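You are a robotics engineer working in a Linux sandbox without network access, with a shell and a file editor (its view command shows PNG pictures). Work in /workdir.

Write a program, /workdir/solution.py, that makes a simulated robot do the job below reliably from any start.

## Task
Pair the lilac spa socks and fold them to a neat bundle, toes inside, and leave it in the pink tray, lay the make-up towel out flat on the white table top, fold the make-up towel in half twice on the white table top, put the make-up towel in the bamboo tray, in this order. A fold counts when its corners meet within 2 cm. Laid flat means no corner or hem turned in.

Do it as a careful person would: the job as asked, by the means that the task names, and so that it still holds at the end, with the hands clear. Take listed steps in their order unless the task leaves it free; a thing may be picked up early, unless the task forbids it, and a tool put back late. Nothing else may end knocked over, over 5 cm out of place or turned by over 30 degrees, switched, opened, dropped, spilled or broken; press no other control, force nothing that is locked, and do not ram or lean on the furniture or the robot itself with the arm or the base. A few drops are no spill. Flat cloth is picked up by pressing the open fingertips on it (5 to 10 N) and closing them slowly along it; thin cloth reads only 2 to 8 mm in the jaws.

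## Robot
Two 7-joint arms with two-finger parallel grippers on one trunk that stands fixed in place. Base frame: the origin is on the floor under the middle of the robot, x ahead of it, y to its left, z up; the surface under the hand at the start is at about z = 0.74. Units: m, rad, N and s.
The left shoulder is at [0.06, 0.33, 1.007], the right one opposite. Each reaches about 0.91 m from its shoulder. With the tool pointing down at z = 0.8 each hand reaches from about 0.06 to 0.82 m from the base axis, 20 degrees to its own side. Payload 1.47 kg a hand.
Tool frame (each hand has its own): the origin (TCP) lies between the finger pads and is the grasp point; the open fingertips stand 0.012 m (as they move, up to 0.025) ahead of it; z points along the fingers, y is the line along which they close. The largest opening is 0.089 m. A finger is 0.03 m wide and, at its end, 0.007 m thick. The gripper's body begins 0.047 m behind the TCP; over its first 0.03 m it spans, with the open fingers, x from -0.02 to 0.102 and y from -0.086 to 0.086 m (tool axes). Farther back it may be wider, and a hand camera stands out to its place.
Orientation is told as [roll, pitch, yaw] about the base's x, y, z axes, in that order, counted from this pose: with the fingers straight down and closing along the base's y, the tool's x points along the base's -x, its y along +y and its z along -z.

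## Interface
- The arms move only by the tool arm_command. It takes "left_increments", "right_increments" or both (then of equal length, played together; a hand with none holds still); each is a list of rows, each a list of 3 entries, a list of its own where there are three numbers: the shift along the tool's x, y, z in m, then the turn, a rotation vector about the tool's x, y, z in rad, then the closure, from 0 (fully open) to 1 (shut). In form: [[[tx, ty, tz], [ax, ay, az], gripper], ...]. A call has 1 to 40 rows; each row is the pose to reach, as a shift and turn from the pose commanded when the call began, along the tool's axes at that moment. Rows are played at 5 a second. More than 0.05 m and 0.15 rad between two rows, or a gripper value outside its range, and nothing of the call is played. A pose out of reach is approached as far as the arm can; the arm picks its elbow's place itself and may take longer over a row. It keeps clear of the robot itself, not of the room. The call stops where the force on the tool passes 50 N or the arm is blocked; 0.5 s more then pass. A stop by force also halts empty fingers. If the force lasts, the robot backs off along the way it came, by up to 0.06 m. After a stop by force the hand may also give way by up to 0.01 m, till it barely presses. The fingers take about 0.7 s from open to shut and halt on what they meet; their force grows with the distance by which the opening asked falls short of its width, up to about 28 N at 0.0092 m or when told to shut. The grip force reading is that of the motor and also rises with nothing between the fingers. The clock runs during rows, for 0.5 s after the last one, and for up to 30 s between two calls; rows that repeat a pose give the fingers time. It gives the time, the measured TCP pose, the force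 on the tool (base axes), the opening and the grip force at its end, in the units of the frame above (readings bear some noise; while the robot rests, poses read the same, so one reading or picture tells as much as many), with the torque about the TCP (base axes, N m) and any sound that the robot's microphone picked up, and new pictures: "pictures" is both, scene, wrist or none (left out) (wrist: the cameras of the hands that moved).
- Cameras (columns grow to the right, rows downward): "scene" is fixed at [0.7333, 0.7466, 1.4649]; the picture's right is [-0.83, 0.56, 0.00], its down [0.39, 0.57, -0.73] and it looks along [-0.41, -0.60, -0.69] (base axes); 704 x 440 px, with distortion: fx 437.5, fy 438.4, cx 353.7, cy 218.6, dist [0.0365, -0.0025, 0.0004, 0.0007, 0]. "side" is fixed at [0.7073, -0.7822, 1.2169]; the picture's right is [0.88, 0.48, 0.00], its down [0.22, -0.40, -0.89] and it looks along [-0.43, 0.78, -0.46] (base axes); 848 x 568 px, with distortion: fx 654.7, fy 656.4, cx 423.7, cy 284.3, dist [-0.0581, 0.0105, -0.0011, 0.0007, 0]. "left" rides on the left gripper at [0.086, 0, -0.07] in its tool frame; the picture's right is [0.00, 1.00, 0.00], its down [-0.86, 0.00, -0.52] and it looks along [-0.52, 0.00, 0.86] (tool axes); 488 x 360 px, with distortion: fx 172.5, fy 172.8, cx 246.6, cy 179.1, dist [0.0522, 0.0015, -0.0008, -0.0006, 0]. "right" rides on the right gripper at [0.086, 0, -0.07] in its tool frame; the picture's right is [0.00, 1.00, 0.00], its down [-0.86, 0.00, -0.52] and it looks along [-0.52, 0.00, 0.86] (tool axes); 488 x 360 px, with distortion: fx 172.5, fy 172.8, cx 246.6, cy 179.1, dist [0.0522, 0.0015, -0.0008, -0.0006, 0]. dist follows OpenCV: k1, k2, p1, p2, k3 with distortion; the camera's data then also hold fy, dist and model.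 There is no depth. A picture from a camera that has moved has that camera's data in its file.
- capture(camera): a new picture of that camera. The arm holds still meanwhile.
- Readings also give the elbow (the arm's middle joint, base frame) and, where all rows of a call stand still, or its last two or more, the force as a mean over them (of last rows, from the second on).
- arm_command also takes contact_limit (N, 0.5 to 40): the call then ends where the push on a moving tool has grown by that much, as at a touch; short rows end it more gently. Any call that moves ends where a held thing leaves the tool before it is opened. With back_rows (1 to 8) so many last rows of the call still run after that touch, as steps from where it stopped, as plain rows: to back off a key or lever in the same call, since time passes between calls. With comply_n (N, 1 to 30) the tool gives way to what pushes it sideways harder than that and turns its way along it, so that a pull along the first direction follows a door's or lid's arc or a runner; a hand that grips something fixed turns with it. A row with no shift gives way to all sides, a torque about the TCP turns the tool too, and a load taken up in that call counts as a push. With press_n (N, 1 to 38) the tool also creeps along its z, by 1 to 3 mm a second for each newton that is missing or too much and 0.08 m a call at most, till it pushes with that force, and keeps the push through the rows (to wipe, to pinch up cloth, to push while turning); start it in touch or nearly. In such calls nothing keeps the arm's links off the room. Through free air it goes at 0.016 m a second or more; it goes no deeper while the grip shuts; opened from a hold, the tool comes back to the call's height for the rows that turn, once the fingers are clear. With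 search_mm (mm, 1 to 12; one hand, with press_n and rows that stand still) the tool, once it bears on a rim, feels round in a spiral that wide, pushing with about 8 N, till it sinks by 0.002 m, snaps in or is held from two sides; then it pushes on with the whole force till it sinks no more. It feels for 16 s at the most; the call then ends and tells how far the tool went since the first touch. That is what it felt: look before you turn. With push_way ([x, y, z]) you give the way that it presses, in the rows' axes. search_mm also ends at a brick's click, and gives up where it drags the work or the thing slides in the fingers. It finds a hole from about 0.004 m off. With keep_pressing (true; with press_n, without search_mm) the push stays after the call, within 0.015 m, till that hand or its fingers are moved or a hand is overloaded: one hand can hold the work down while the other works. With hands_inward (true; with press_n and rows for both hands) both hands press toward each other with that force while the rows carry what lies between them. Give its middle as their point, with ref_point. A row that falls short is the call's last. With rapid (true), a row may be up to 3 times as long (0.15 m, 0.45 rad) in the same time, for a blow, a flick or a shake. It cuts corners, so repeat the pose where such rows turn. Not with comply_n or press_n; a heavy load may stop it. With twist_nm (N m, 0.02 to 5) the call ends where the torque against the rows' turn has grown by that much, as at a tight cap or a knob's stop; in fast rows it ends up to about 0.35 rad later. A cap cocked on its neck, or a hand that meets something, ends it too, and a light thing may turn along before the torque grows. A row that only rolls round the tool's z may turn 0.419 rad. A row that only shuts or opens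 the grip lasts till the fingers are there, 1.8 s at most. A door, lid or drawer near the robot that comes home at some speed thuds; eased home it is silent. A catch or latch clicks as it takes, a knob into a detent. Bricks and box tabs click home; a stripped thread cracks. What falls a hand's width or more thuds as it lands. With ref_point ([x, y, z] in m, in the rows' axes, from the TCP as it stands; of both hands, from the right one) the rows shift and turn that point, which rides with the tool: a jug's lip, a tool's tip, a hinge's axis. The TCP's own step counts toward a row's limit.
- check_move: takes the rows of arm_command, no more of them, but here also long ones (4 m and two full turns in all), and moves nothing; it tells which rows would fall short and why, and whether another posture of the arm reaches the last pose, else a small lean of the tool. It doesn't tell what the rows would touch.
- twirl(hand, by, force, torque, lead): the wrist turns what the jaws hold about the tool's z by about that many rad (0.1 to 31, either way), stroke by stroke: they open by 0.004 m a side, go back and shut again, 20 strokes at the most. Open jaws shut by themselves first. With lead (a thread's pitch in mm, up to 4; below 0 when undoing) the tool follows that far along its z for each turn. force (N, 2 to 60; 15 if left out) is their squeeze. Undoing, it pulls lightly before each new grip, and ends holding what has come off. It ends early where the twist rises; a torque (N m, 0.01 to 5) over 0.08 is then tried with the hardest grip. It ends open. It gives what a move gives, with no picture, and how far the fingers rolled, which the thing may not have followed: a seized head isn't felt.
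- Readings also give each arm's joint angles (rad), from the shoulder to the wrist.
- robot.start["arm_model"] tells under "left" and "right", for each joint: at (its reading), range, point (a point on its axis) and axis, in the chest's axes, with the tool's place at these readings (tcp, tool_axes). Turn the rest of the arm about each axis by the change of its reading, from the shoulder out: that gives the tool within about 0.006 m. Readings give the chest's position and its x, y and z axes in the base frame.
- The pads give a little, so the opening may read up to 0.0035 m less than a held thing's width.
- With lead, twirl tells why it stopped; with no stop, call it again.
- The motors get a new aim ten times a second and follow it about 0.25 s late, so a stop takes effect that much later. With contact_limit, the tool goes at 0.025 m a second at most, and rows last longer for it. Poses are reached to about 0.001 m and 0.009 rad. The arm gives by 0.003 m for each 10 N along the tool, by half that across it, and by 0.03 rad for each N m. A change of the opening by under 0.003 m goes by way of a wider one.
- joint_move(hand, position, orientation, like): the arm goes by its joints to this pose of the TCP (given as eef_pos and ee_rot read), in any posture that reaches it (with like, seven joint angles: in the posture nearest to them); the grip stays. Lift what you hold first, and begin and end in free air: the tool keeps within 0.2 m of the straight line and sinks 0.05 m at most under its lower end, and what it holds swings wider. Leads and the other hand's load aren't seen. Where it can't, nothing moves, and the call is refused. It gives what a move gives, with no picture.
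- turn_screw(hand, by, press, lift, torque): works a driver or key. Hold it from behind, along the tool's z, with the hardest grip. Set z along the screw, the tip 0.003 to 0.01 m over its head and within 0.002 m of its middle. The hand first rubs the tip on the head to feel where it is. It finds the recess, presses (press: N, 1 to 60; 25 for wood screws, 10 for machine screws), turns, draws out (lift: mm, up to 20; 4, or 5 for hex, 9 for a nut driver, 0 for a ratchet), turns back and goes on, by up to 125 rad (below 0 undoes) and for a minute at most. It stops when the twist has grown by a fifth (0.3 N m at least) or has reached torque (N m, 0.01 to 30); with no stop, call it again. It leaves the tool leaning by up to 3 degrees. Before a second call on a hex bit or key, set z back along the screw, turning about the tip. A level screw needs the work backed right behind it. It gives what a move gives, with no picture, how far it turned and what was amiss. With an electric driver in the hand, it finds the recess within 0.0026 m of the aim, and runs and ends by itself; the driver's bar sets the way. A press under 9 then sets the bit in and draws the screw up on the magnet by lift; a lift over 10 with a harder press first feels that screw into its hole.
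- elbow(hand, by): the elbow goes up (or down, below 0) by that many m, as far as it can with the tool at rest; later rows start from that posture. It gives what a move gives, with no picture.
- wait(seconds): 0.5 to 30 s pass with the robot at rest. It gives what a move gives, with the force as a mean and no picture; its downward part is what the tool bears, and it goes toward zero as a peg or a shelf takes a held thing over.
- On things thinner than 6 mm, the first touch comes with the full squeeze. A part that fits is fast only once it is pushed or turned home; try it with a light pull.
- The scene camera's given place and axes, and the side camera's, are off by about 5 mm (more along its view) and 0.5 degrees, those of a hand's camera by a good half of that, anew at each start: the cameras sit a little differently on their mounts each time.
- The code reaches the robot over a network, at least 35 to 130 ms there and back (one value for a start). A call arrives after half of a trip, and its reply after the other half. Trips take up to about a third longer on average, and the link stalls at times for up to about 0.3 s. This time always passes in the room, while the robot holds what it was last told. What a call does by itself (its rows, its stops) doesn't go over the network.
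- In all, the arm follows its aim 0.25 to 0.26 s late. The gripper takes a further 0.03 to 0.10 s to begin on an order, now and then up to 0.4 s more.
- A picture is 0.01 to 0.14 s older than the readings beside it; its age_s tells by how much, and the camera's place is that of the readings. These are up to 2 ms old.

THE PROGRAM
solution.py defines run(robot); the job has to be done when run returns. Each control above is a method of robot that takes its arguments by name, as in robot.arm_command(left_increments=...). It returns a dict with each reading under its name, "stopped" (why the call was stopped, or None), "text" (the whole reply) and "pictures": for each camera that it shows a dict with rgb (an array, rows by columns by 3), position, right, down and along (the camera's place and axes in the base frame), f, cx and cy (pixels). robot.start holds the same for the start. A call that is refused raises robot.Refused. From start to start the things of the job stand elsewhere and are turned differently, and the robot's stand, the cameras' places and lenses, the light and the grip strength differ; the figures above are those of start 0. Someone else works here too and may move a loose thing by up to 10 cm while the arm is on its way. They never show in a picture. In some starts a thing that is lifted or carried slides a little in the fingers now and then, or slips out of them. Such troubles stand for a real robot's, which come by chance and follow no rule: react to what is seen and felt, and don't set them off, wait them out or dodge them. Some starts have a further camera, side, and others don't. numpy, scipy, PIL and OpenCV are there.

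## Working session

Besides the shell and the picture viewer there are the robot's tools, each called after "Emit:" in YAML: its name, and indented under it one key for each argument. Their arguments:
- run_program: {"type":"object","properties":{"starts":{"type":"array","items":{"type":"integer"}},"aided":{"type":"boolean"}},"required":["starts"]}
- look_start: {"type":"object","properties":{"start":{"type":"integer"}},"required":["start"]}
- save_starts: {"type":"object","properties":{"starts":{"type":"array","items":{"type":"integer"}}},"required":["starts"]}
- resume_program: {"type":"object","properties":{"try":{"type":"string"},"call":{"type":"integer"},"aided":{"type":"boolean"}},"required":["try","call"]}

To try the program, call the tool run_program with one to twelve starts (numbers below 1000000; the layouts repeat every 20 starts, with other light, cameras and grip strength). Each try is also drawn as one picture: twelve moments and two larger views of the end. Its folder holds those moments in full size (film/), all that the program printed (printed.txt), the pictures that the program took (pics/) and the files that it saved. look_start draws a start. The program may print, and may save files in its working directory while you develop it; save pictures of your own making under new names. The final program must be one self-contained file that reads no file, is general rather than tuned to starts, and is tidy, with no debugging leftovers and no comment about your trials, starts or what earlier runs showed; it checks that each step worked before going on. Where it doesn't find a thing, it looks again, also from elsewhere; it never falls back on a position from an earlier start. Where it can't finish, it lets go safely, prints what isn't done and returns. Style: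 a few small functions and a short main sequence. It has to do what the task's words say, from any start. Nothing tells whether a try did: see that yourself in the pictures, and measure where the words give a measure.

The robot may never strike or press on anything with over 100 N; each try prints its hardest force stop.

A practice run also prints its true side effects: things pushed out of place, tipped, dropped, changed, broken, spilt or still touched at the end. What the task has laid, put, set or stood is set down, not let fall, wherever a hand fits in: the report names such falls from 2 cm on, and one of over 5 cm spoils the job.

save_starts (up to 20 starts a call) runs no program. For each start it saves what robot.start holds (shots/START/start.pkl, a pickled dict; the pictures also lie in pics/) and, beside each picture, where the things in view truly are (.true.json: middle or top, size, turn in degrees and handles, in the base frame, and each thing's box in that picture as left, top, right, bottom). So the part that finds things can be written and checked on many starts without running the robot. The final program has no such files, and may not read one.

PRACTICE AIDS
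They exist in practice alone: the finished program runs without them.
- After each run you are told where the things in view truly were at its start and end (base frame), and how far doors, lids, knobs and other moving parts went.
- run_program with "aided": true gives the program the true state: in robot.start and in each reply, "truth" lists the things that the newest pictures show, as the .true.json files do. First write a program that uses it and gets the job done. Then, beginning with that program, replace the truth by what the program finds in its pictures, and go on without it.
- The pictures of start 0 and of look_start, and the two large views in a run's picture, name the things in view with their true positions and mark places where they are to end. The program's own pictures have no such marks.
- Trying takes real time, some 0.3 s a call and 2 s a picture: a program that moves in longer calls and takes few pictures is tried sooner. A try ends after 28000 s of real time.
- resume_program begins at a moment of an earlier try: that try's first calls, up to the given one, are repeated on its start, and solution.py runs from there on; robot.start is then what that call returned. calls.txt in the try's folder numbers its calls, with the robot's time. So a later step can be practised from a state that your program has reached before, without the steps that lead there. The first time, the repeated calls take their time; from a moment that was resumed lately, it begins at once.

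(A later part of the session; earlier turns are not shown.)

Emit:
run_program:
  starts: [60,62,70,75,77,79,81,83,84,86,91,94]
  aided: true

```text
start 60: the program ran to its end; ended at 698 s after 357 calls; force stops 0; side effects: spa towel is still touched; picture: runs/011_start60/film.png
truly, at the start (base frame, m): pink tray top [0.316, 0.382, 0.746], turned -83.0 degrees; lilac spa sock middle [0.583, -0.013, 0.743]; lilac spa sock middle [0.325, 0.016, 0.743]; make-up towel middle [0.328, -0.29, 0.761]; white table top top [0.584, -0.1, 0.74], turned -90.0 degrees; bamboo tray top [0.569, 0.375, 0.746], turned -90.0 degrees; pink tray middle [0.316, 0.382, 0.757], turned -83.0 degrees; bamboo tray middle [0.569, 0.375, 0.757], turned -90.0 degrees
truly, at the end (base frame, m): pink tray top [0.316, 0.382, 0.746], turned -83.0 degrees; lilac spa sock middle [0.298, 0.384, 0.761]; lilac spa sock middle [0.302, 0.382, 0.761]; make-up towel middle [0.429, -0.003, 1.197]; white table top top [0.584, -0.1, 0.74], turned -90.0 degrees; bamboo tray top [0.569, 0.375, 0.746], turned -90.0 degrees
capped

start 62: the program ran to its end; ended at 684 s after 351 calls; force stops 0; side effects: spa towel is still touched; picture: runs/011_start62/film.png
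truly, at the start (base frame, m): pink tray top [0.41, 0.383, 0.746], turned -92.0 degrees; lilac spa sock middle [0.633, 0.057, 0.743]; lilac spa sock middle [0.376, 0.061, 0.743]; make-up towel middle [0.399, -0.264, 0.761]; white table top top [0.634, -0.05, 0.74], turned -90.0 degrees; bamboo tray top [0.836, 0.583, 0.746], turned 107.0 degrees; pink tray middle [0.41, 0.383, 0.757], turned -92.0 degrees
truly, at the end (base frame, m): pink tray top [0.41, 0.383, 0.746], turned -92.0 degrees; lilac spa sock middle [0.4, 0.388, 0.76]; lilac spa sock middle [0.407, 0.384, 0.761]; make-up towel middle [0.278, -0.077, 0.998]; white table top top [0.634, -0.05, 0.74], turned -90.0 degrees; bamboo tray top [0.836, 0.583, 0.746], turned 107.0 degrees; pink tray middle [0.41, 0.383, 0.757], turned -92.0 degrees; folded blue t-shirt middle [0.438, -0.534, 0.769], turned -89.0 degrees
capped

start 70: the program ran to its end; ended at 292 s after 130 calls; force stops 0; side effects: none; picture: runs/011_start70/film.png
truly, at the start (base frame, m): pink tray top [0.35, 0.438, 0.746], turned -88.0 degrees; lilac spa sock middle [0.341, 0.145, 0.743]; lilac spa sock middle [0.585, 0.098, 0.743]; make-up towel middle [0.422, -0.197, 0.762]; white table top top [0.634, 0.0, 0.74], turned -90.0 degrees; bamboo tray top [0.619, 0.475, 0.746], turned -90.0 degrees; pink tray middle [0.35, 0.438, 0.757], turned -88.0 degrees; folded blue t-shirt middle [0.438, -0.484, 0.769], turned -89.0 degrees; folded grey t-shirt middle [0.455, -0.479, 0.749], turned -91.0 degrees
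truly, at the end (base frame, m): pink tray top [0.35, 0.438, 0.746], turned -88.0 degrees; lilac spa sock middle [0.341, 0.145, 0.743]; lilac spa sock middle [0.585, 0.098, 0.743]; make-up towel middle [0.422, -0.197, 0.762]; white table top top [0.634, 0.0, 0.74], turned -90.0 degrees; bamboo tray top [0.619, 0.475, 0.746], turned -90.0 degrees; folded blue t-shirt middle [0.438, -0.484, 0.769], turned -89.0 degrees; pink tray middle [0.35, 0.438, 0.757], turned -88.0 degrees; folded grey t-shirt middle [0.455, -0.479, 0.749], turned -91.0 degrees
Not done: the socks aren't folded in the pink tray, and the towel wasn't begun.

start 75: the program ran to its end; ended at 492 s after 229 calls; force stops 0; side effects: spa sock2 is still touched; picture: runs/011_start75/film.png
truly, at the start (base frame, m): pink tray top [0.32, 0.311, 0.746], turned -92.0 degrees; lilac spa sock middle [0.534, -0.043, 0.742]; lilac spa sock middle [0.574, 0.002, 0.744]; make-up towel middle [0.315, -0.356, 0.761]; white table top top [0.584, -0.15, 0.74], turned -90.0 degrees; bamboo tray top [0.764, 0.478, 0.746], turned -105.0 degrees; pink tray middle [0.32, 0.311, 0.757], turned -92.0 degrees
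truly, at the end (base frame, m): pink tray top [0.32, 0.311, 0.746], turned -92.0 degrees; lilac spa sock middle [0.593, 0.262, 0.745]; lilac spa sock middle [0.448, -0.027, 1.321]; make-up towel middle [0.315, -0.356, 0.761]; white table top top [0.584, -0.15, 0.74], turned -90.0 degrees; bamboo tray top [0.764, 0.478, 0.746], turned -105.0 degrees
capped

start 77: the program ran to its end; ended at 609 s after 361 calls; force stops 0; side effects: none; picture: runs/011_start77/film.png
truly, at the start (base frame, m): pink tray top [0.384, 0.408, 0.746], turned -78.0 degrees; lilac spa sock middle [0.534, 0.021, 0.743]; lilac spa sock middle [0.325, 0.04, 0.743]; make-up towel middle [0.37, -0.287, 0.761]; white table top top [0.584, -0.1, 0.74], turned -90.0 degrees; bamboo tray top [0.781, 0.485, 0.746], turned -16.0 degrees
truly, at the end (base frame, m): pink tray top [0.384, 0.408, 0.746], turned -78.0 degrees; lilac spa sock middle [0.401, 0.42, 0.76]; lilac spa sock middle [0.397, 0.417, 0.761]; make-up towel middle [0.79, 0.473, 0.765]; white table top top [0.584, -0.1, 0.74], turned -90.0 degrees; bamboo tray top [0.781, 0.485, 0.746], turned -16.0 degrees; pink tray middle [0.384, 0.408, 0.757], turned -78.0 degrees; folded blue t-shirt middle [0.388, -0.584, 0.769], turned -89.0 degrees
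Not done: the socks are in the pink tray, but the towel isn't folded in the bamboo tray.

start 79: the program ran to its end; ended at 667 s after 369 calls; force stops 0; side effects: spa towel is still touched; picture: runs/011_start79/film.png
truly, at the start (base frame, m): pink tray top [0.452, 0.338, 0.746], turned -124.0 degrees; lilac spa sock middle [0.584, -0.031, 0.743]; lilac spa sock middle [0.423, -0.034, 0.743]; make-up towel middle [0.38, -0.348, 0.762]; white table top top [0.634, -0.15, 0.74], turned -90.0 degrees; bamboo tray top [0.813, 0.493, 0.746], turned 33.0 degrees; pink tray middle [0.452, 0.338, 0.757], turned -124.0 degrees
truly, at the end (base frame, m): pink tray top [0.452, 0.338, 0.746], turned -124.0 degrees; lilac spa sock middle [0.463, 0.329, 0.759]; lilac spa sock middle [0.469, 0.325, 0.757]; make-up towel middle [0.495, -0.094, 1.118]; white table top top [0.634, -0.15, 0.74], turned -90.0 degrees; bamboo tray top [0.813, 0.493, 0.746], turned 33.0 degrees
capped

start 81: the program ran to its end; ended at 565 s after 278 calls; force stops 1, the hardest at 50 N; side effects: spa sock1 is still touched; picture: runs/011_start81/film.png
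truly, at the start (base frame, m): pink tray top [0.357, 0.403, 0.746], turned -109.0 degrees; lilac spa sock middle [0.535, 0.038, 0.743]; lilac spa sock middle [0.373, 0.011, 0.743]; make-up towel middle [0.355, -0.297, 0.761]; white table top top [0.584, -0.1, 0.74], turned -90.0 degrees; bamboo tray top [0.772, 0.425, 0.746], turned -84.0 degrees; pink tray middle [0.357, 0.403, 0.757], turned -109.0 degrees
truly, at the end (base frame, m): pink tray top [0.357, 0.403, 0.746], turned -109.0 degrees; lilac spa sock middle [0.559, 0.058, 0.746]; lilac spa sock middle [0.484, -0.153, 0.75]; make-up towel middle [0.355, -0.297, 0.761]; white table top top [0.584, -0.1, 0.74], turned -90.0 degrees; bamboo tray top [0.772, 0.425, 0.746], turned -84.0 degrees; pink tray middle [0.357, 0.403, 0.757], turned -109.0 degrees; bamboo tray middle [0.772, 0.425, 0.757], turned -84.0 degrees; folded blue t-shirt middle [0.388, -0.584, 0.769], turned -89.0 degrees
capped

start 83: the program ran to its end; ended at 487 s after 303 calls; force stops 0; side effects: none; picture: runs/011_start83/film.png
truly, at the start (base frame, m): pink tray top [0.361, 0.381, 0.746], turned -85.0 degrees; lilac spa sock middle [0.424, 0.012, 0.743]; lilac spa sock middle [0.634, 0.017, 0.743]; make-up towel middle [0.44, -0.282, 0.762]; white table top top [0.634, -0.1, 0.74], turned -90.0 degrees; bamboo tray top [0.619, 0.375, 0.746], turned -90.0 degrees; pink tray middle [0.361, 0.381, 0.757], turned -85.0 degrees
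truly, at the end (base frame, m): pink tray top [0.361, 0.381, 0.746], turned -85.0 degrees; lilac spa sock middle [0.348, 0.37, 0.761]; lilac spa sock middle [0.352, 0.37, 0.76]; make-up towel middle [0.62, 0.35, 0.766]; white table top top [0.634, -0.1, 0.74], turned -90.0 degrees; bamboo tray top [0.619, 0.375, 0.746], turned -90.0 degrees; pink tray middle [0.361, 0.381, 0.757], turned -85.0 degrees; bamboo tray middle [0.619, 0.375, 0.757], turned -90.0 degrees; folded blue t-shirt middle [0.438, -0.584, 0.769], turned -89.0 degrees
Done: the socks are in the pink tray and the towel is in the bamboo tray.

start 84: the program ran to its end; ended at 676 s after 334 calls; force stops 0; side effects: spa towel is still touched; picture: runs/011_start84/film.png
truly, at the start (base frame, m): pink tray top [0.379, 0.394, 0.746], turned -92.0 degrees; lilac spa sock middle [0.336, 0.062, 0.743]; lilac spa sock middle [0.614, 0.103, 0.743]; make-up towel middle [0.384, -0.246, 0.761]; white table top top [0.634, -0.05, 0.74], turned -90.0 degrees; bamboo tray top [0.619, 0.425, 0.746], turned -90.0 degrees; pink tray middle [0.379, 0.394, 0.757], turned -92.0 degrees; bamboo tray middle [0.619, 0.425, 0.757], turned -90.0 degrees; folded blue t-shirt middle [0.438, -0.534, 0.769], turned -89.0 degrees; folded grey t-shirt middle [0.455, -0.529, 0.749], turned -91.0 degrees
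truly, at the end (base frame, m): pink tray top [0.379, 0.394, 0.746], turned -92.0 degrees; lilac spa sock middle [0.383, 0.385, 0.76]; lilac spa sock middle [0.384, 0.382, 0.761]; make-up towel middle [0.454, -0.033, 1.047]; white table top top [0.634, -0.05, 0.74], turned -90.0 degrees; bamboo tray top [0.619, 0.425, 0.746], turned -90.0 degrees
capped

start 86: the program ran to its end; ended at 701 s after 371 calls; force stops 0; side effects: spa towel is still touched; picture: runs/011_start86/film.png
truly, at the start (base frame, m): pink tray top [0.354, 0.369, 0.746], turned -76.0 degrees; lilac spa sock middle [0.583, 0.002, 0.743]; lilac spa sock middle [0.325, 0.031, 0.743]; make-up towel middle [0.367, -0.295, 0.761]; white table top top [0.584, -0.1, 0.74], turned -90.0 degrees; bamboo tray top [0.797, 0.491, 0.746], turned -117.0 degrees; pink tray middle [0.354, 0.369, 0.757], turned -76.0 degrees
truly, at the end (base frame, m): pink tray top [0.354, 0.369, 0.746], turned -76.0 degrees; lilac spa sock middle [0.349, 0.365, 0.76]; lilac spa sock middle [0.347, 0.367, 0.759]; make-up towel middle [0.564, -0.057, 0.752]; bamboo tray top [0.797, 0.491, 0.746], turned -117.0 degrees; green t-shirt middle [0.712, -0.54, 0.785]; pink tray middle [0.354, 0.369, 0.757], turned -76.0 degrees; bamboo tray middle [0.797, 0.491, 0.757], turned -117.0 degrees; folded grey t-shirt middle [0.405, -0.579, 0.749], turned -91.0 degrees; folded blue t-shirt middle [0.388, -0.584, 0.769], turned -89.0 degrees
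capped

start 91: the program ran to its end; ended at 221 s after 143 calls; force stops 0; side effects: none; picture: runs/011_start91/film.png
truly, at the start (base frame, m): pink tray top [0.315, 0.428, 0.746], turned -95.0 degrees; lilac spa sock middle [0.584, 0.079, 0.742]; lilac spa sock middle [0.573, 0.105, 0.744]; make-up towel middle [0.332, -0.243, 0.761]; white table top top [0.584, -0.05, 0.74], turned -90.0 degrees; bamboo tray top [0.569, 0.425, 0.746], turned -90.0 degrees; pink tray middle [0.315, 0.428, 0.757], turned -95.0 degrees; bamboo tray middle [0.569, 0.425, 0.757], turned -90.0 degrees
truly, at the end (base frame, m): pink tray top [0.315, 0.428, 0.746], turned -95.0 degrees; lilac spa sock middle [0.459, -0.175, 0.748]; lilac spa sock middle [0.472, -0.128, 0.75]; make-up towel middle [0.332, -0.243, 0.761]; white table top top [0.584, -0.05, 0.74], turned -90.0 degrees; bamboo tray top [0.569, 0.425, 0.746], turned -90.0 degrees; folded blue t-shirt middle [0.388, -0.534, 0.769], turned -89.0 degrees; pink tray middle [0.315, 0.428, 0.757], turned -95.0 degrees; folded grey t-shirt middle [0.405, -0.529, 0.749], turned -91.0 degrees
Not done: the socks aren't folded in the pink tray, and the towel wasn't begun.

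start 94: the program ran to its end; ended at 595 s after 341 calls; force stops 0; side effects: none; picture: runs/011_start94/film.png
truly, at the start (base frame, m): pink tray top [0.34, 0.474, 0.746], turned -106.0 degrees; lilac spa sock middle [0.283, 0.133, 0.743]; lilac spa sock middle [0.559, 0.155, 0.743]; make-up towel middle [0.373, -0.199, 0.762]; white table top top [0.584, 0.0, 0.74], turned -90.0 degrees; bamboo tray top [0.704, 0.654, 0.746], turned -81.0 degrees; pink tray middle [0.34, 0.474, 0.757], turned -106.0 degrees; folded blue t-shirt middle [0.388, -0.484, 0.769], turned -89.0 degrees
truly, at the end (base frame, m): pink tray top [0.34, 0.474, 0.746], turned -106.0 degrees; lilac spa sock middle [0.351, 0.477, 0.758]; lilac spa sock middle [0.351, 0.472, 0.759]; make-up towel middle [0.489, -0.005, 0.744]; white table top top [0.584, 0.0, 0.74], turned -90.0 degrees; bamboo tray top [0.704, 0.654, 0.746], turned -81.0 degrees; folded blue t-shirt middle [0.388, -0.484, 0.769], turned -89.0 degrees; folded grey t-shirt middle [0.405, -0.479, 0.749], turned -91.0 degrees; pink tray middle [0.34, 0.474, 0.757], turned -106.0 degrees
Not done: the socks are in the pink tray, but the towel isn't folded in the bamboo tray.
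```

```bash
cd /workdir; ls; ls runs | tail -20; wc -l src/*.py; cat src/a_head.py src/b_geo.py src/c_see.py
```

```text
__pycache__
dev
old
pics
runs
shots
solution.py
src
start0
010_start44
010_start45
010_start48
010_start50
010_start51
010_start55
010_start57
010_start59
011_start60
011_start62
011_start70
011_start75
011_start77
011_start79
011_start81
011_start83
011_start84
011_start86
011_start91
011_start94
   30 src/a_head.py
   54 src/b_geo.py
  217 src/c_see.py
  102 src/d_sock_see.py
  121 src/e_arms.py
  275 src/f_cloth.py
  140 src/g_socks.py
  146 src/h_towel.py
   10 src/i_main.py
 1095 total
"""Pairs, folds and stows the spa socks, then spreads, folds and stows the make-up towel."""
import itertools
import math

import cv2
import numpy as np
from scipy import ndimage, optimize, spatial
from scipy.spatial.transform import Rotation

HANDS = ("left", "right")
OTHER = {"left": "right", "right": "left"}
SIGN = {"left": 1, "right": -1}
SHOULDER = {"left": np.array([0.06, 0.33]), "right": np.array([0.06, -0.33])}
SHOULDER_Z = 1.007
DOWN = np.diag([-1.0, 1.0, -1.0])
X, Y = np.eye(2)
TABLE = 0.74
OPEN = 0.089
FINGERTIP = 0.025

TOWEL = np.array([0.45, 0.29])
TRAYS = {"pink": (0.215, 0.195), "wood": (0.305, 0.225)}
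TRAY_RIM, TRAY_FLOOR = 0.035, 0.006
ROUNDS = 12


class Mishap(Exception):
    """A step didn't go as planned, so the cloth has to be let go of and looked at afresh."""


# ---------------------------------------------------------------- geometry

def unit(v):
    return np.asarray(v, float) / max(np.linalg.norm(v), 1e-9)


def way(angle):
    return np.array([math.cos(angle), math.sin(angle)])


def heading(v):
    return math.atan2(v[1], v[0])


def across(v):
    """The vector turned a quarter turn to its left."""
    return np.array([-v[1], v[0]])


def turned(points, angle):
    return np.asarray(points) @ np.array([way(angle), across(way(angle))])


def wrap(angle):
    return (angle + math.pi) % math.tau - math.pi


def gap(a, b):
    return float(np.linalg.norm(np.asarray(a) - b))


def at(point, height):
    """The place that high above a table point."""
    return np.array([point[0], point[1], TABLE + height])


def hand_axes(yaw, lean=(0.0, 0.0)):
    """Tool axes with the fingers down at that yaw, then leant so that they point towards lean (rad)."""
    tip = Rotation.from_rotvec([lean[1], -lean[0], 0.0])
    return (tip * Rotation.from_euler("z", yaw)).as_matrix() @ DOWN


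def box(length, width):
    """Corners of a rectangle round the origin, with its length along x."""
    return np.array([(1, 1), (-1, 1), (-1, -1), (1, -1)]) * (length / 2, width / 2)


def rim_points(polygon, step=0.002):
    """Evenly spaced points round a polygon."""
    closed = np.vstack([polygon, polygon[:1]])
    run = np.r_[0, np.cumsum(np.linalg.norm(np.diff(closed, axis=0), axis=1))]
    return np.column_stack([np.interp(np.arange(0, run[-1], step), run, column) for column in closed.T])


# ---------------------------------------------------------------- seeing

CELL = 0.002
ORIGIN = np.array([0.10, -0.80])
GRID = ORIGIN + CELL * np.dstack(np.mgrid[:470, :850])
# Hue (degrees), its tolerance and the least strength, in log(R/G) and log(B/G) against the white table.
COLOURS = {"sock": (66, 24, 0.14), "towel": (173, 15, 0.2), "pink": (6, 22, 0.12), "wood": (-62, 25, 0.18),
           "any": (0, 181, 0.16)}


def project(pic, points):
    """Pixel columns and rows of base-frame points; far outside the picture for what is behind it."""
    v = points - pic["position"]
    depth = np.maximum(v @ pic["along"], 1e-3)
    x, y = v @ pic["right"] / depth, v @ pic["down"] / depth
    k1, k2, p1, p2, k3 = pic.get("dist", np.zeros(5))
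    r2 = np.minimum(x * x + y * y, 4.0)
    gain = 1 + r2 * (k1 + r2 * (k2 + r2 * k3))
    u = pic["f"] * (x * gain + 2 * p1 * x * y + p2 * (r2 + 2 * x * x)) + pic["cx"]
    w = pic.get("fy", pic["f"]) * (y * gain + p1 * (r2 + 2 * y * y) + 2 * p2 * x * y) + pic["cy"]
    return np.float32(np.where(r2 < 4.0, u, -99)), np.float32(w)


def gripper_pixels(rgb):
    """What the hand's own body and black fingers hide in its camera's picture."""
    rgb = cv2.GaussianBlur(rgb, (0, 0), 1.2).astype(int)
    rows = rgb.shape[0]
    black = (rgb.max(2) < 70) & (np.ptp(rgb, axis=2) < 8 + 0.15 * rgb.max(2))
    black[:int(0.52 * rows)] = False
    black[int(0.885 * rows):] = True
    labels, _ = ndimage.label(ndimage.binary_opening(black, iterations=2))
    return ndimage.binary_dilation(labels == labels[-4, rgb.shape[1] // 2], iterations=4)


class View:
    """A hand camera's picture, read off at a two-dimensional array of places."""

    def __init__(self, pic, places):
        rgb = cv2.GaussianBlur(pic["rgb"].astype("f4"), (0, 0), 0.6)
        clear = ~gripper_pixels(pic["rgb"])
        chroma = np.log((rgb[..., [0, 2]] + 4) / (rgb[..., [1]] + 4))
        white = clear & (rgb.min(2) > 60) & (rgb.max(2) < 250) & (np.abs(chroma - [0.06, -0.06]).max(2) < 0.14)
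        chroma -= np.median(chroma[white], 0) if white.sum() > 200 else [0.06, -0.06]
        layers = np.dstack([chroma, rgb.mean(2), clear]).astype("f4")
        red, blue, self.light, clear = cv2.split(cv2.remap(layers, *project(pic, places), cv2.INTER_LINEAR))
        self.seen = clear > 0.99
        self.hue, self.strength = np.degrees(np.arctan2(blue, red)), np.hypot(red, blue)

    def shows(self, colour):
        hue, tolerance, strength = COLOURS[colour]
        return self.seen & (np.abs((self.hue - hue + 180) % 360 - 180) < tolerance) & (self.strength > strength)


class Table:
    """Pictures laid onto level planes over the table, as maps of square cells."""

    def __init__(self, pics, heights=(0.004,)):
        self.views = [View(pic, np.dstack([GRID, np.full(GRID.shape[:2], TABLE + height)]))
                      for pic in pics for height in heights]
        self.seen = np.any([view.seen for view in self.views], 0)

    def mask(self, colour):
        """Where all views that show the place agree on that colour."""
        agreed = np.all([view.shows(colour) | ~view.seen for view in self.views], 0)
        return ndimage.binary_opening(agreed & self.seen, np.ones((2, 2)))

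    def cloth(self, colour):
        """The parts of the table that cloth of this colour covers."""
        parts = blobs(self.mask(colour) & (GRID[..., 0] < 0.9), 0.002)
        return ndimage.binary_fill_holes(np.any(parts, 0)) if parts else np.zeros_like(self.seen)

    def taken(self, but):
        """Where the table isn't bare, apart from the cloth that is about to be moved."""
        dark = np.any([view.seen & (view.light < 0.45 * np.median(view.light[view.seen])) for view in self.views], 0)
        things = (self.mask("any") & (clearance(but) > 0.006)) | (dark & (clearance(but) > 0.03))
        return ndimage.binary_opening(things, iterations=3) | ~self.seen


def cells(points):
    """Map rows and columns of table points."""
    return (np.asarray(points)[..., :2] - ORIGIN) / CELL


def sample(image, points):
    """Values of a map at table points."""
    return ndimage.map_coordinates(image.astype("f4"), cells(np.atleast_2d(points)).T, order=1, mode="nearest")


def paint(*polygons):
    """A map that is true inside the polygons."""
    image = np.zeros(GRID.shape[:2], np.uint8)
    for polygon in polygons:
        cv2.fillPoly(image, [np.round(cells(polygon)[:, ::-1] * 16).astype(np.int32)], 1, shift=4)
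    return image > 0


def area(mask):
    return mask.sum() * CELL ** 2


def clearance(mask):
    """A map of the distance to the nearest true cell."""
    return cv2.distanceTransform((~mask).astype(np.uint8), cv2.DIST_L2, 5) * CELL


def blobs(mask, least):
    """Connected parts of a map with at least that area, the largest first."""
    count, labels, stats, _ = cv2.connectedComponentsWithStats(mask.astype(np.uint8))
    order = 1 + np.argsort(-stats[1:count, cv2.CC_STAT_AREA])
    return [labels == i for i in order if stats[i, cv2.CC_STAT_AREA] * CELL ** 2 >= least]


def outline(mask):
    """Evenly spaced table points round the largest part of a map."""
    contours, _ = cv2.findContours(mask.astype(np.uint8), cv2.RETR_EXTERNAL, cv2.CHAIN_APPROX_NONE)
    points = ORIGIN + CELL * max(contours, key=cv2.contourArea)[:, 0, ::-1]
    return rim_points(ndimage.gaussian_filter1d(points, 1.0, axis=0, mode="wrap"), CELL)


def covering(values, polygon, coarse):
    """For every coarse-th cell, the mean of a map under the polygon when its origin is laid there."""
    small = cv2.blur(values.astype("f4"), (coarse, coarse))[::coarse, ::coarse]
    corners = polygon[:, ::-1] / (coarse * CELL)
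    half = int(np.abs(corners).max()) + 2
    stamp = np.zeros((2 * half + 1, 2 * half + 1), "f4")
    cv2.fillPoly(stamp, [np.round((corners + half) * 16).astype(np.int32)], 1, shift=4)
    return cv2.filter2D(small, -1, stamp / stamp.sum(), borderType=cv2.BORDER_REPLICATE)


def free_spot(taken, polygon, wanted):
    """How well the polygon can keep clear of things near the wanted place (lower is better), and where."""
    points = GRID[::3, ::3]
    cost = covering(cv2.GaussianBlur(taken.astype("f4"), (0, 0), 8), polygon, 3)
    cost += (((points - wanted) * [1.5, 0.5]) ** 2).sum(2)
    return cost.min(), points[np.unravel_index(cost.argmin(), cost.shape)]


class Corner:
    """A corner of an outline: its point, the way into the cloth, its angle and how much of its point is missing."""

    def __init__(self, rim, index):
        sides = [rim.take(index + way_round * np.arange(6, 22), 0, mode="wrap") for way_round in (1, -1)]
        starts = [side.mean(0) for side in sides]
        ways = [unit(side[8:].mean(0) - side[:8].mean(0)) for side in sides]
        steps = np.linalg.lstsq(np.column_stack([ways[0], -ways[1]]), starts[1] - starts[0], rcond=None)[0]
        self.point, self.inward = rim[index], unit(ways[0] + ways[1])
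        self.angle = math.degrees(math.acos(np.clip(ways[0] @ ways[1], -1, 1)))
        self.missing = np.linalg.norm(rim - starts[0] - steps[0] * ways[0], axis=1).min()
        self.flaw = abs(self.angle - 90) / 15 + self.missing / 0.008


def corners(mask):
    """The corners that stand out of the largest part of a map."""
    rim = outline(mask)
    before, after = np.roll(rim, 15, 0) - rim, np.roll(rim, -15, 0) - rim
    cosine = (before * after).sum(1) / np.linalg.norm(before, axis=1) / np.linalg.norm(after, axis=1)
    peaks = np.nonzero((cosine == ndimage.maximum_filter1d(cosine, 25, mode="wrap")) & (cosine > -0.7))[0]
    found = [Corner(rim, index) for index in peaks]
    return [corner for corner in found if sample(mask, corner.point + 0.012 * corner.inward)[0] > 0.5]


class Patch:
    """The smallest rectangle round the largest part of a map; its long axis points to the given side."""

    def __init__(self, mask, side=Y):
        centre, size, degrees = cv2.minAreaRect(outline(mask).astype("f4"))
        self.centre, self.length, self.width = np.array(centre), max(size), min(size)
        self.axis = way(math.radians(degrees + 90 * (size[1] > size[0])))
        self.axis *= 1 if self.axis @ side >= 0 else -1
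        self.filled = area(mask) / (self.length * self.width)


def edge_of(mask, middle, outward, width=0.03):
    """Where the cloth ends on a strip that runs outward from a point within it."""
    offsets = GRID[mask] - middle
    along = (offsets @ outward)[np.abs(offsets @ across(outward)) < width / 2]
    if not len(along):
        raise Mishap("the cloth isn't where it was expected")
    return middle + (along.max() + CELL / 2) * outward


def limb_end(mask, outward):
    """The middle of the end of a strip that points about that way, and the way in which it truly points."""
    points = GRID[mask]
    back = (points @ outward).max() - points @ outward
    near, far = (points[np.abs(back - distance) < 0.012].mean(0) for distance in (0.04, 0.1))
    return edge_of(mask, near, unit(near - far)), unit(near - far)


def find_tray(pic, colour):
    """Middle and long axis of the tray of that colour in a picture, or None."""
    table = Table([pic], (TRAY_RIM - 0.003, 0.012))
    mask = table.mask(colour)
    hidden = np.any([view.shows("sock") | view.shows("towel") | ~view.seen for view in table.views], 0)
    hidden = ndimage.binary_dilation(hidden, iterations=3)
    in_line = (mask & ~hidden).sum(0) * CELL > 0.42
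    if in_line.any():
        hidden[:, max(in_line.argmax() - 8, 0):] = True     # the wooden table next door
    evidence = np.where(hidden, 0.0, 2.0 * mask - 1)
    length, width = TRAYS[colour]

    def best_at(angle, coarse):
        inside, around = (covering(evidence, turned(box(length + rim, width + rim), angle), coarse)
                          * (length + rim) * (width + rim) for rim in (0, 0.04))
        score = (2 * inside - around) / (length * width)
        index = np.unravel_index(score.argmax(), score.shape)
        return score[index], angle, GRID[::coarse, ::coarse][index]

    def best_of(angles, coarse):
        return max((best_at(angle, coarse) for angle in angles), key=lambda fit: fit[0])

    rough = best_of(np.radians(np.arange(0, 180, 6)), 4)[1]
    score, angle, centre = best_of(rough + np.radians(np.arange(-4.5, 5, 1.5)), 2)
    dbg("TRAY", colour, round(float(score), 2), centre.round(3), round(math.degrees(angle)))
    return (centre, way(angle)) if score > 0.5 else None
```

```bash
cd /workdir; cat src/d_sock_see.py src/e_arms.py
```

```text
# A sock lying flat: the origin is at the ankle, the leg runs along x and the foot bends towards +y.
SOCK = np.array([(202, -38), (150, -41), (75, -43), (10, -40), (-10, -35), (-24, -28), (-42, -11), (-62, 14),
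                 (-132, 123), (-124, 172), (-107, 183), (-61, 169), (4, 72), (18, 59), (52, 45), (140, 43),
                 (203, 38)]) / 1000
LEG, FOOT, KNEE = 0.203, 0.212, math.radians(123.6)


class Sock:
    """A flat sock: its ankle, the headings of its leg and foot, and the side to which the foot bends."""

    def __init__(self, pose, side):
        self.pose, self.side = np.array(pose, float), side
        self.ankle, self.leg, self.foot = self.pose[:2], way(pose[2]), way(pose[3])
        self.cuff, self.toe = self.ankle + LEG * self.leg, self.ankle + FOOT * self.foot
        shape = SOCK * [1, side]
        in_foot = np.clip(0.5 + SOCK @ unit(way(KNEE) - way(0)) / 0.08, 0, 1)[:, None]
        self.shape = (self.ankle + (1 - in_foot) * turned(shape, pose[2])
                      + in_foot * turned(shape, pose[3] - side * KNEE))
        self.chord = unit(self.cuff - self.toe)
        self.hollow = side * across(self.chord)
        self.centre = self.ankle + 0.045 * self.hollow

    def end(self, name):
        """The tip of the "cuff" or the "toe" and the way in which it points."""
        return (self.cuff, self.leg) if name == "cuff" else (self.toe, self.foot)

    def hollow_edge(self, name, inset):
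        """The point of the hollow side that lies so far from an end."""
        tip, outward = self.end(name)
        sideways = across(outward) * np.sign(across(outward) @ self.hollow)
        return tip - (inset + 0.02 * (name == "toe")) * outward + 0.04 * sideways


def sock_at(centre, chord, side):
    """The sock with that middle and that way from its toe to its cuff."""
    leg = heading(chord) + side * 0.504
    return Sock([*centre - 0.045 * side * across(chord), leg, leg + side * KNEE], side)


def sock_guesses(mask):
    """Poses in which a sock's shape lies within the mask."""
    low = np.array([rows.min(), columns.min()])
    coarse = cv2.resize(mask[low[0]:rows.max() + 3, low[1]:columns.max() + 3].astype("f4"), None, fx=1 / 3, fy=1 / 3,
                        interpolation=cv2.INTER_AREA)
    coarse = np.pad(coarse, 4)
    guesses = []
    for side, angle in itertools.product((1, -1), np.radians(np.arange(0, 360, 4))):
        stamp = np.zeros((81, 81), "f4")
        corners = turned(SOCK * [1, side], angle)[:, ::-1] / (3 * CELL) + 40
        cv2.fillPoly(stamp, [np.round(corners * 16).astype(np.int32)], 1, shift=4)
        score = cv2.filter2D(coarse, -1, stamp / stamp.sum(), borderType=cv2.BORDER_CONSTANT)
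        for peak in np.argwhere((score == ndimage.maximum_filter(score, 7)) & (score > 0.6)):
            ankle = ORIGIN + CELL * (low + 3 * (peak - 4) + 1)
            guesses.append((score[tuple(peak)], Sock([*ankle, angle, angle + side * KNEE], side)))
    return [sock for _, sock in sorted(guesses, key=lambda guess: -guess[0])[:60]]


def fit_socks(mask, seen, count):
    """The one or two socks that best explain the mask, and how well they do (0 to 1)."""
    guesses = sock_guesses(mask) if mask.any() else []
    if len(guesses) < count:
        return [], 0.0
    thin = np.s_[::2, ::2]
    shapes = [np.packbits((paint(sock.shape) & seen)[thin]) for sock in guesses]
    target = np.packbits(mask[thin])
    best = min(itertools.combinations(range(len(guesses)), count),
               key=lambda pick: np.bitwise_count((shapes[pick[0]] | shapes[pick[-1]]) ^ target).sum())
    sides = [guesses[i].side for i in best]
    edge = GRID[mask & ~ndimage.binary_erosion(mask | ~seen)]

    def socks_at(x):
        return [Sock(pose, side) for pose, side in zip(x.reshape(-1, 4), sides)]

    def misfit(x):
        rims = np.vstack([rim_points(sock.shape, 0.001) for sock in socks_at(x)])
        return spatial.cKDTree(rims).query(edge)[0]

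    first = np.concatenate([guesses[i].pose for i in best])
    scale = np.tile([0.01, 0.01, 0.07, 0.07], count)
    step = optimize.least_squares(lambda d: misfit(first + scale * (d - 10)), np.full(len(first), 10.0),
                                  loss="cauchy", f_scale=0.003, diff_step=0.01, max_nfev=25).x
    socks = socks_at(first + scale * (step - 10))
    union = paint(*(sock.shape for sock in socks)) & seen
    return socks, (union & mask).sum() / (union | mask).sum()


def upper_sock(table, socks):
    """Of two socks that overlap, the one whose edge shows on the other."""
    def edge_contrast(sock, other):
        rim = rim_points(sock.shape)
        normals = np.array([across(unit(step)) for step in np.roll(rim, -2, 0) - np.roll(rim, 2, 0)])
        on_other = sample(clearance(~paint(other.shape)), rim) > 0.008
        shades = [np.log(sample(view.light, (rim + offset * normals)[on_other]) + 1).reshape(-1)
                  for view in table.views for offset in np.arange(-0.008, 0.009, 0.002)]
        return np.ptp(np.mean(np.reshape(shades, (len(table.views), 9, -1)), 2), axis=1).sum() if on_other.any() else 0

    return max((socks, socks[::-1]), key=lambda order: edge_contrast(*order))[0]


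# ---------------------------------------------------------------- moving

class Pose:
    """Where a hand is to be: the place of its shut fingertips, its yaw (counted on without wrapping), its lean and
    its opening. None keeps what it has."""

    def __init__(self, place=None, yaw=None, lean=None, opening=None):
        self.parts = place, yaw, lean, opening

    def after(self, before):
        """This pose as one vector, filled in from the one before."""
        kept = before[:3], before[3], before[4:6], before[6]
        return np.hstack([old if new is None else new for old, new in zip(kept, self.parts)])


def in_reach(hand, state):
    """The state with a lean that keeps the wrist bent near the shoulder and the arm long enough far from it."""
    state = state.copy()
    out, lean = unit(state[:2] - SHOULDER[hand]), state[4:6]
    most = (0.1 + 2.5 * (state[2] - TABLE) + 1.5 * max(gap(state[:2], SHOULDER[hand]) - 0.45, 0)
            + 0.6 * abs(lean @ across(out)))
    lean -= max(lean @ out - most, 0) * out
    while lean @ out < 1.1:
        along = hand_axes(0.0, lean)[:, 2]
        wrist = state[:3] - 0.275 * along - 0.076 * unit([*out, 0] - (out @ along[:2]) * along)
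        if gap(wrist, [*SHOULDER[hand], SHOULDER_Z]) < 0.637:
            break
        lean += 0.02 * out
    return state


def overreach(hand, point):
    """By how much a table point is too far away for upright fingers."""
    return max(gap(point, SHOULDER[hand]) - 0.69, 0.0)


def middle_yaw(hand, point):
    """The yaw at which the wrist is in the middle of its range over a point."""
    return heading(point[:2] - SHOULDER[hand]) + SIGN[hand] * math.pi


class Arms:
    """The robot's controls in base-frame terms."""

    def __init__(self, robot):
        self.robot, self.reply = robot, robot.start
        self.opening = {hand: self.width(hand) * (self.width(hand) > 0.02) for hand in HANDS}
        self.yaw = {hand: middle_yaw(hand, self.place(hand)) + SIGN[hand] * self.joints(hand)[6] for hand in HANDS}

    def axes(self, hand):
        return Rotation.from_euler("xyz", self.reply[hand + "_ee_rot"]).as_matrix() @ DOWN

    def place(self, hand):
        return self.reply[hand + "_eef_pos"] + FINGERTIP * self.axes(hand)[:, 2]

    def joints(self, hand):
        return self.reply[hand + "_joint angles"]

    def width(self, hand):
        return self.reply[hand + "_width"]

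    def holds(self, hand):
        return self.opening[hand] < 0.002 and self.width(hand) > 0.001

    def state(self, hand):
        axes = self.axes(hand)
        lean = unit(axes[:2, 2]) * math.acos(np.clip(-axes[2, 2], -1, 1))
        level = hand_axes(0.0, -lean) @ DOWN @ axes
        self.yaw[hand] += wrap(heading(-level[:2, 0]) - self.yaw[hand])
        return np.hstack([self.place(hand), self.yaw[hand], lean, self.opening[hand]])

    def row(self, hand, state):
        now, then = self.axes(hand), hand_axes(state[3], state[4:6])
        shift = state[:3] - FINGERTIP * then[:, 2] - self.reply[hand + "_eef_pos"]
        return [(now.T @ shift).tolist(), Rotation.from_matrix(now.T @ then).as_rotvec().tolist(),
                float(np.clip(1 - state[6] / OPEN, 0, 1))]

    def tracks(self, paths, speed):
        """Row by row states along the hands' paths, which are passed in step."""
        tracks = {hand: [self.state(hand)] for hand in paths}
        for poses in zip(*paths.values()):
            ends = {hand: (tracks[hand][-1], in_reach(hand, pose.after(tracks[hand][-1])))
                    for hand, pose in zip(paths, poses)}
            count = max(max(gap(a[:3], b[:3]) / (speed / 5), (abs(b[3] - a[3]) + gap(a[4:6], b[4:6])) / 0.135, 1)
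                        for a, b in ends.values())
            for hand, (a, b) in ends.items():
                tracks[hand] += list(np.linspace(a, b, math.ceil(count) + 1)[1:])
        return {hand: np.array(track[1:]) for hand, track in tracks.items()}

    def move(self, paths, speed=0.21, **options):
        """Follows a list of poses for each hand named, to their end or to the touch that was asked for."""
        tracks = self.tracks(paths, speed)
        while len(next(iter(tracks.values()))):
            count = min(40, *(1 + np.sum(np.cumsum(np.abs(np.diff(track[:, 3:6], axis=0)).sum(1)) < 2.7)
                              for track in tracks.values()))
            self.reply = self.robot.arm_command(**options, **{
                hand + "_increments": [self.row(hand, state) for state in track[:count]]
                for hand, track in tracks.items()})
            stop = self.reply["stopped"] or ("out of reach" if "out of reach" in self.reply["text"] else "")
            if "as was asked" in stop:
                return
            if stop:
                self.opening = {hand: self.width(hand) * (self.width(hand) > 0.02) for hand in HANDS}
                raise Mishap(stop)
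            for hand, track in tracks.items():
                self.yaw[hand], self.opening[hand] = track[count - 1, [3, 6]]
            tracks = {hand: track[count:] for hand, track in tracks.items()}

    def unwind(self, hand):
        """Brings an empty arm whose elbow or wrist has swung round back to its usual posture."""
        joints = self.joints(hand)
        if abs(joints[2]) > 0.45 or abs(joints[4]) > 2.4 or joints[5] < 0:
            place = at((0.43, 0.25 * SIGN[hand]), 0.44)
            self.reply = self.robot.joint_move(hand=hand, position=place.tolist(), orientation=[0, 0, math.pi],
                                               like=[0.2, -0.3, 0, 1.8, 0, 1.6, 0.2])
            self.yaw[hand] = SIGN[hand] * math.pi

    def picture(self, camera):
        return self.robot.capture(camera=camera)["pictures"][camera]
```

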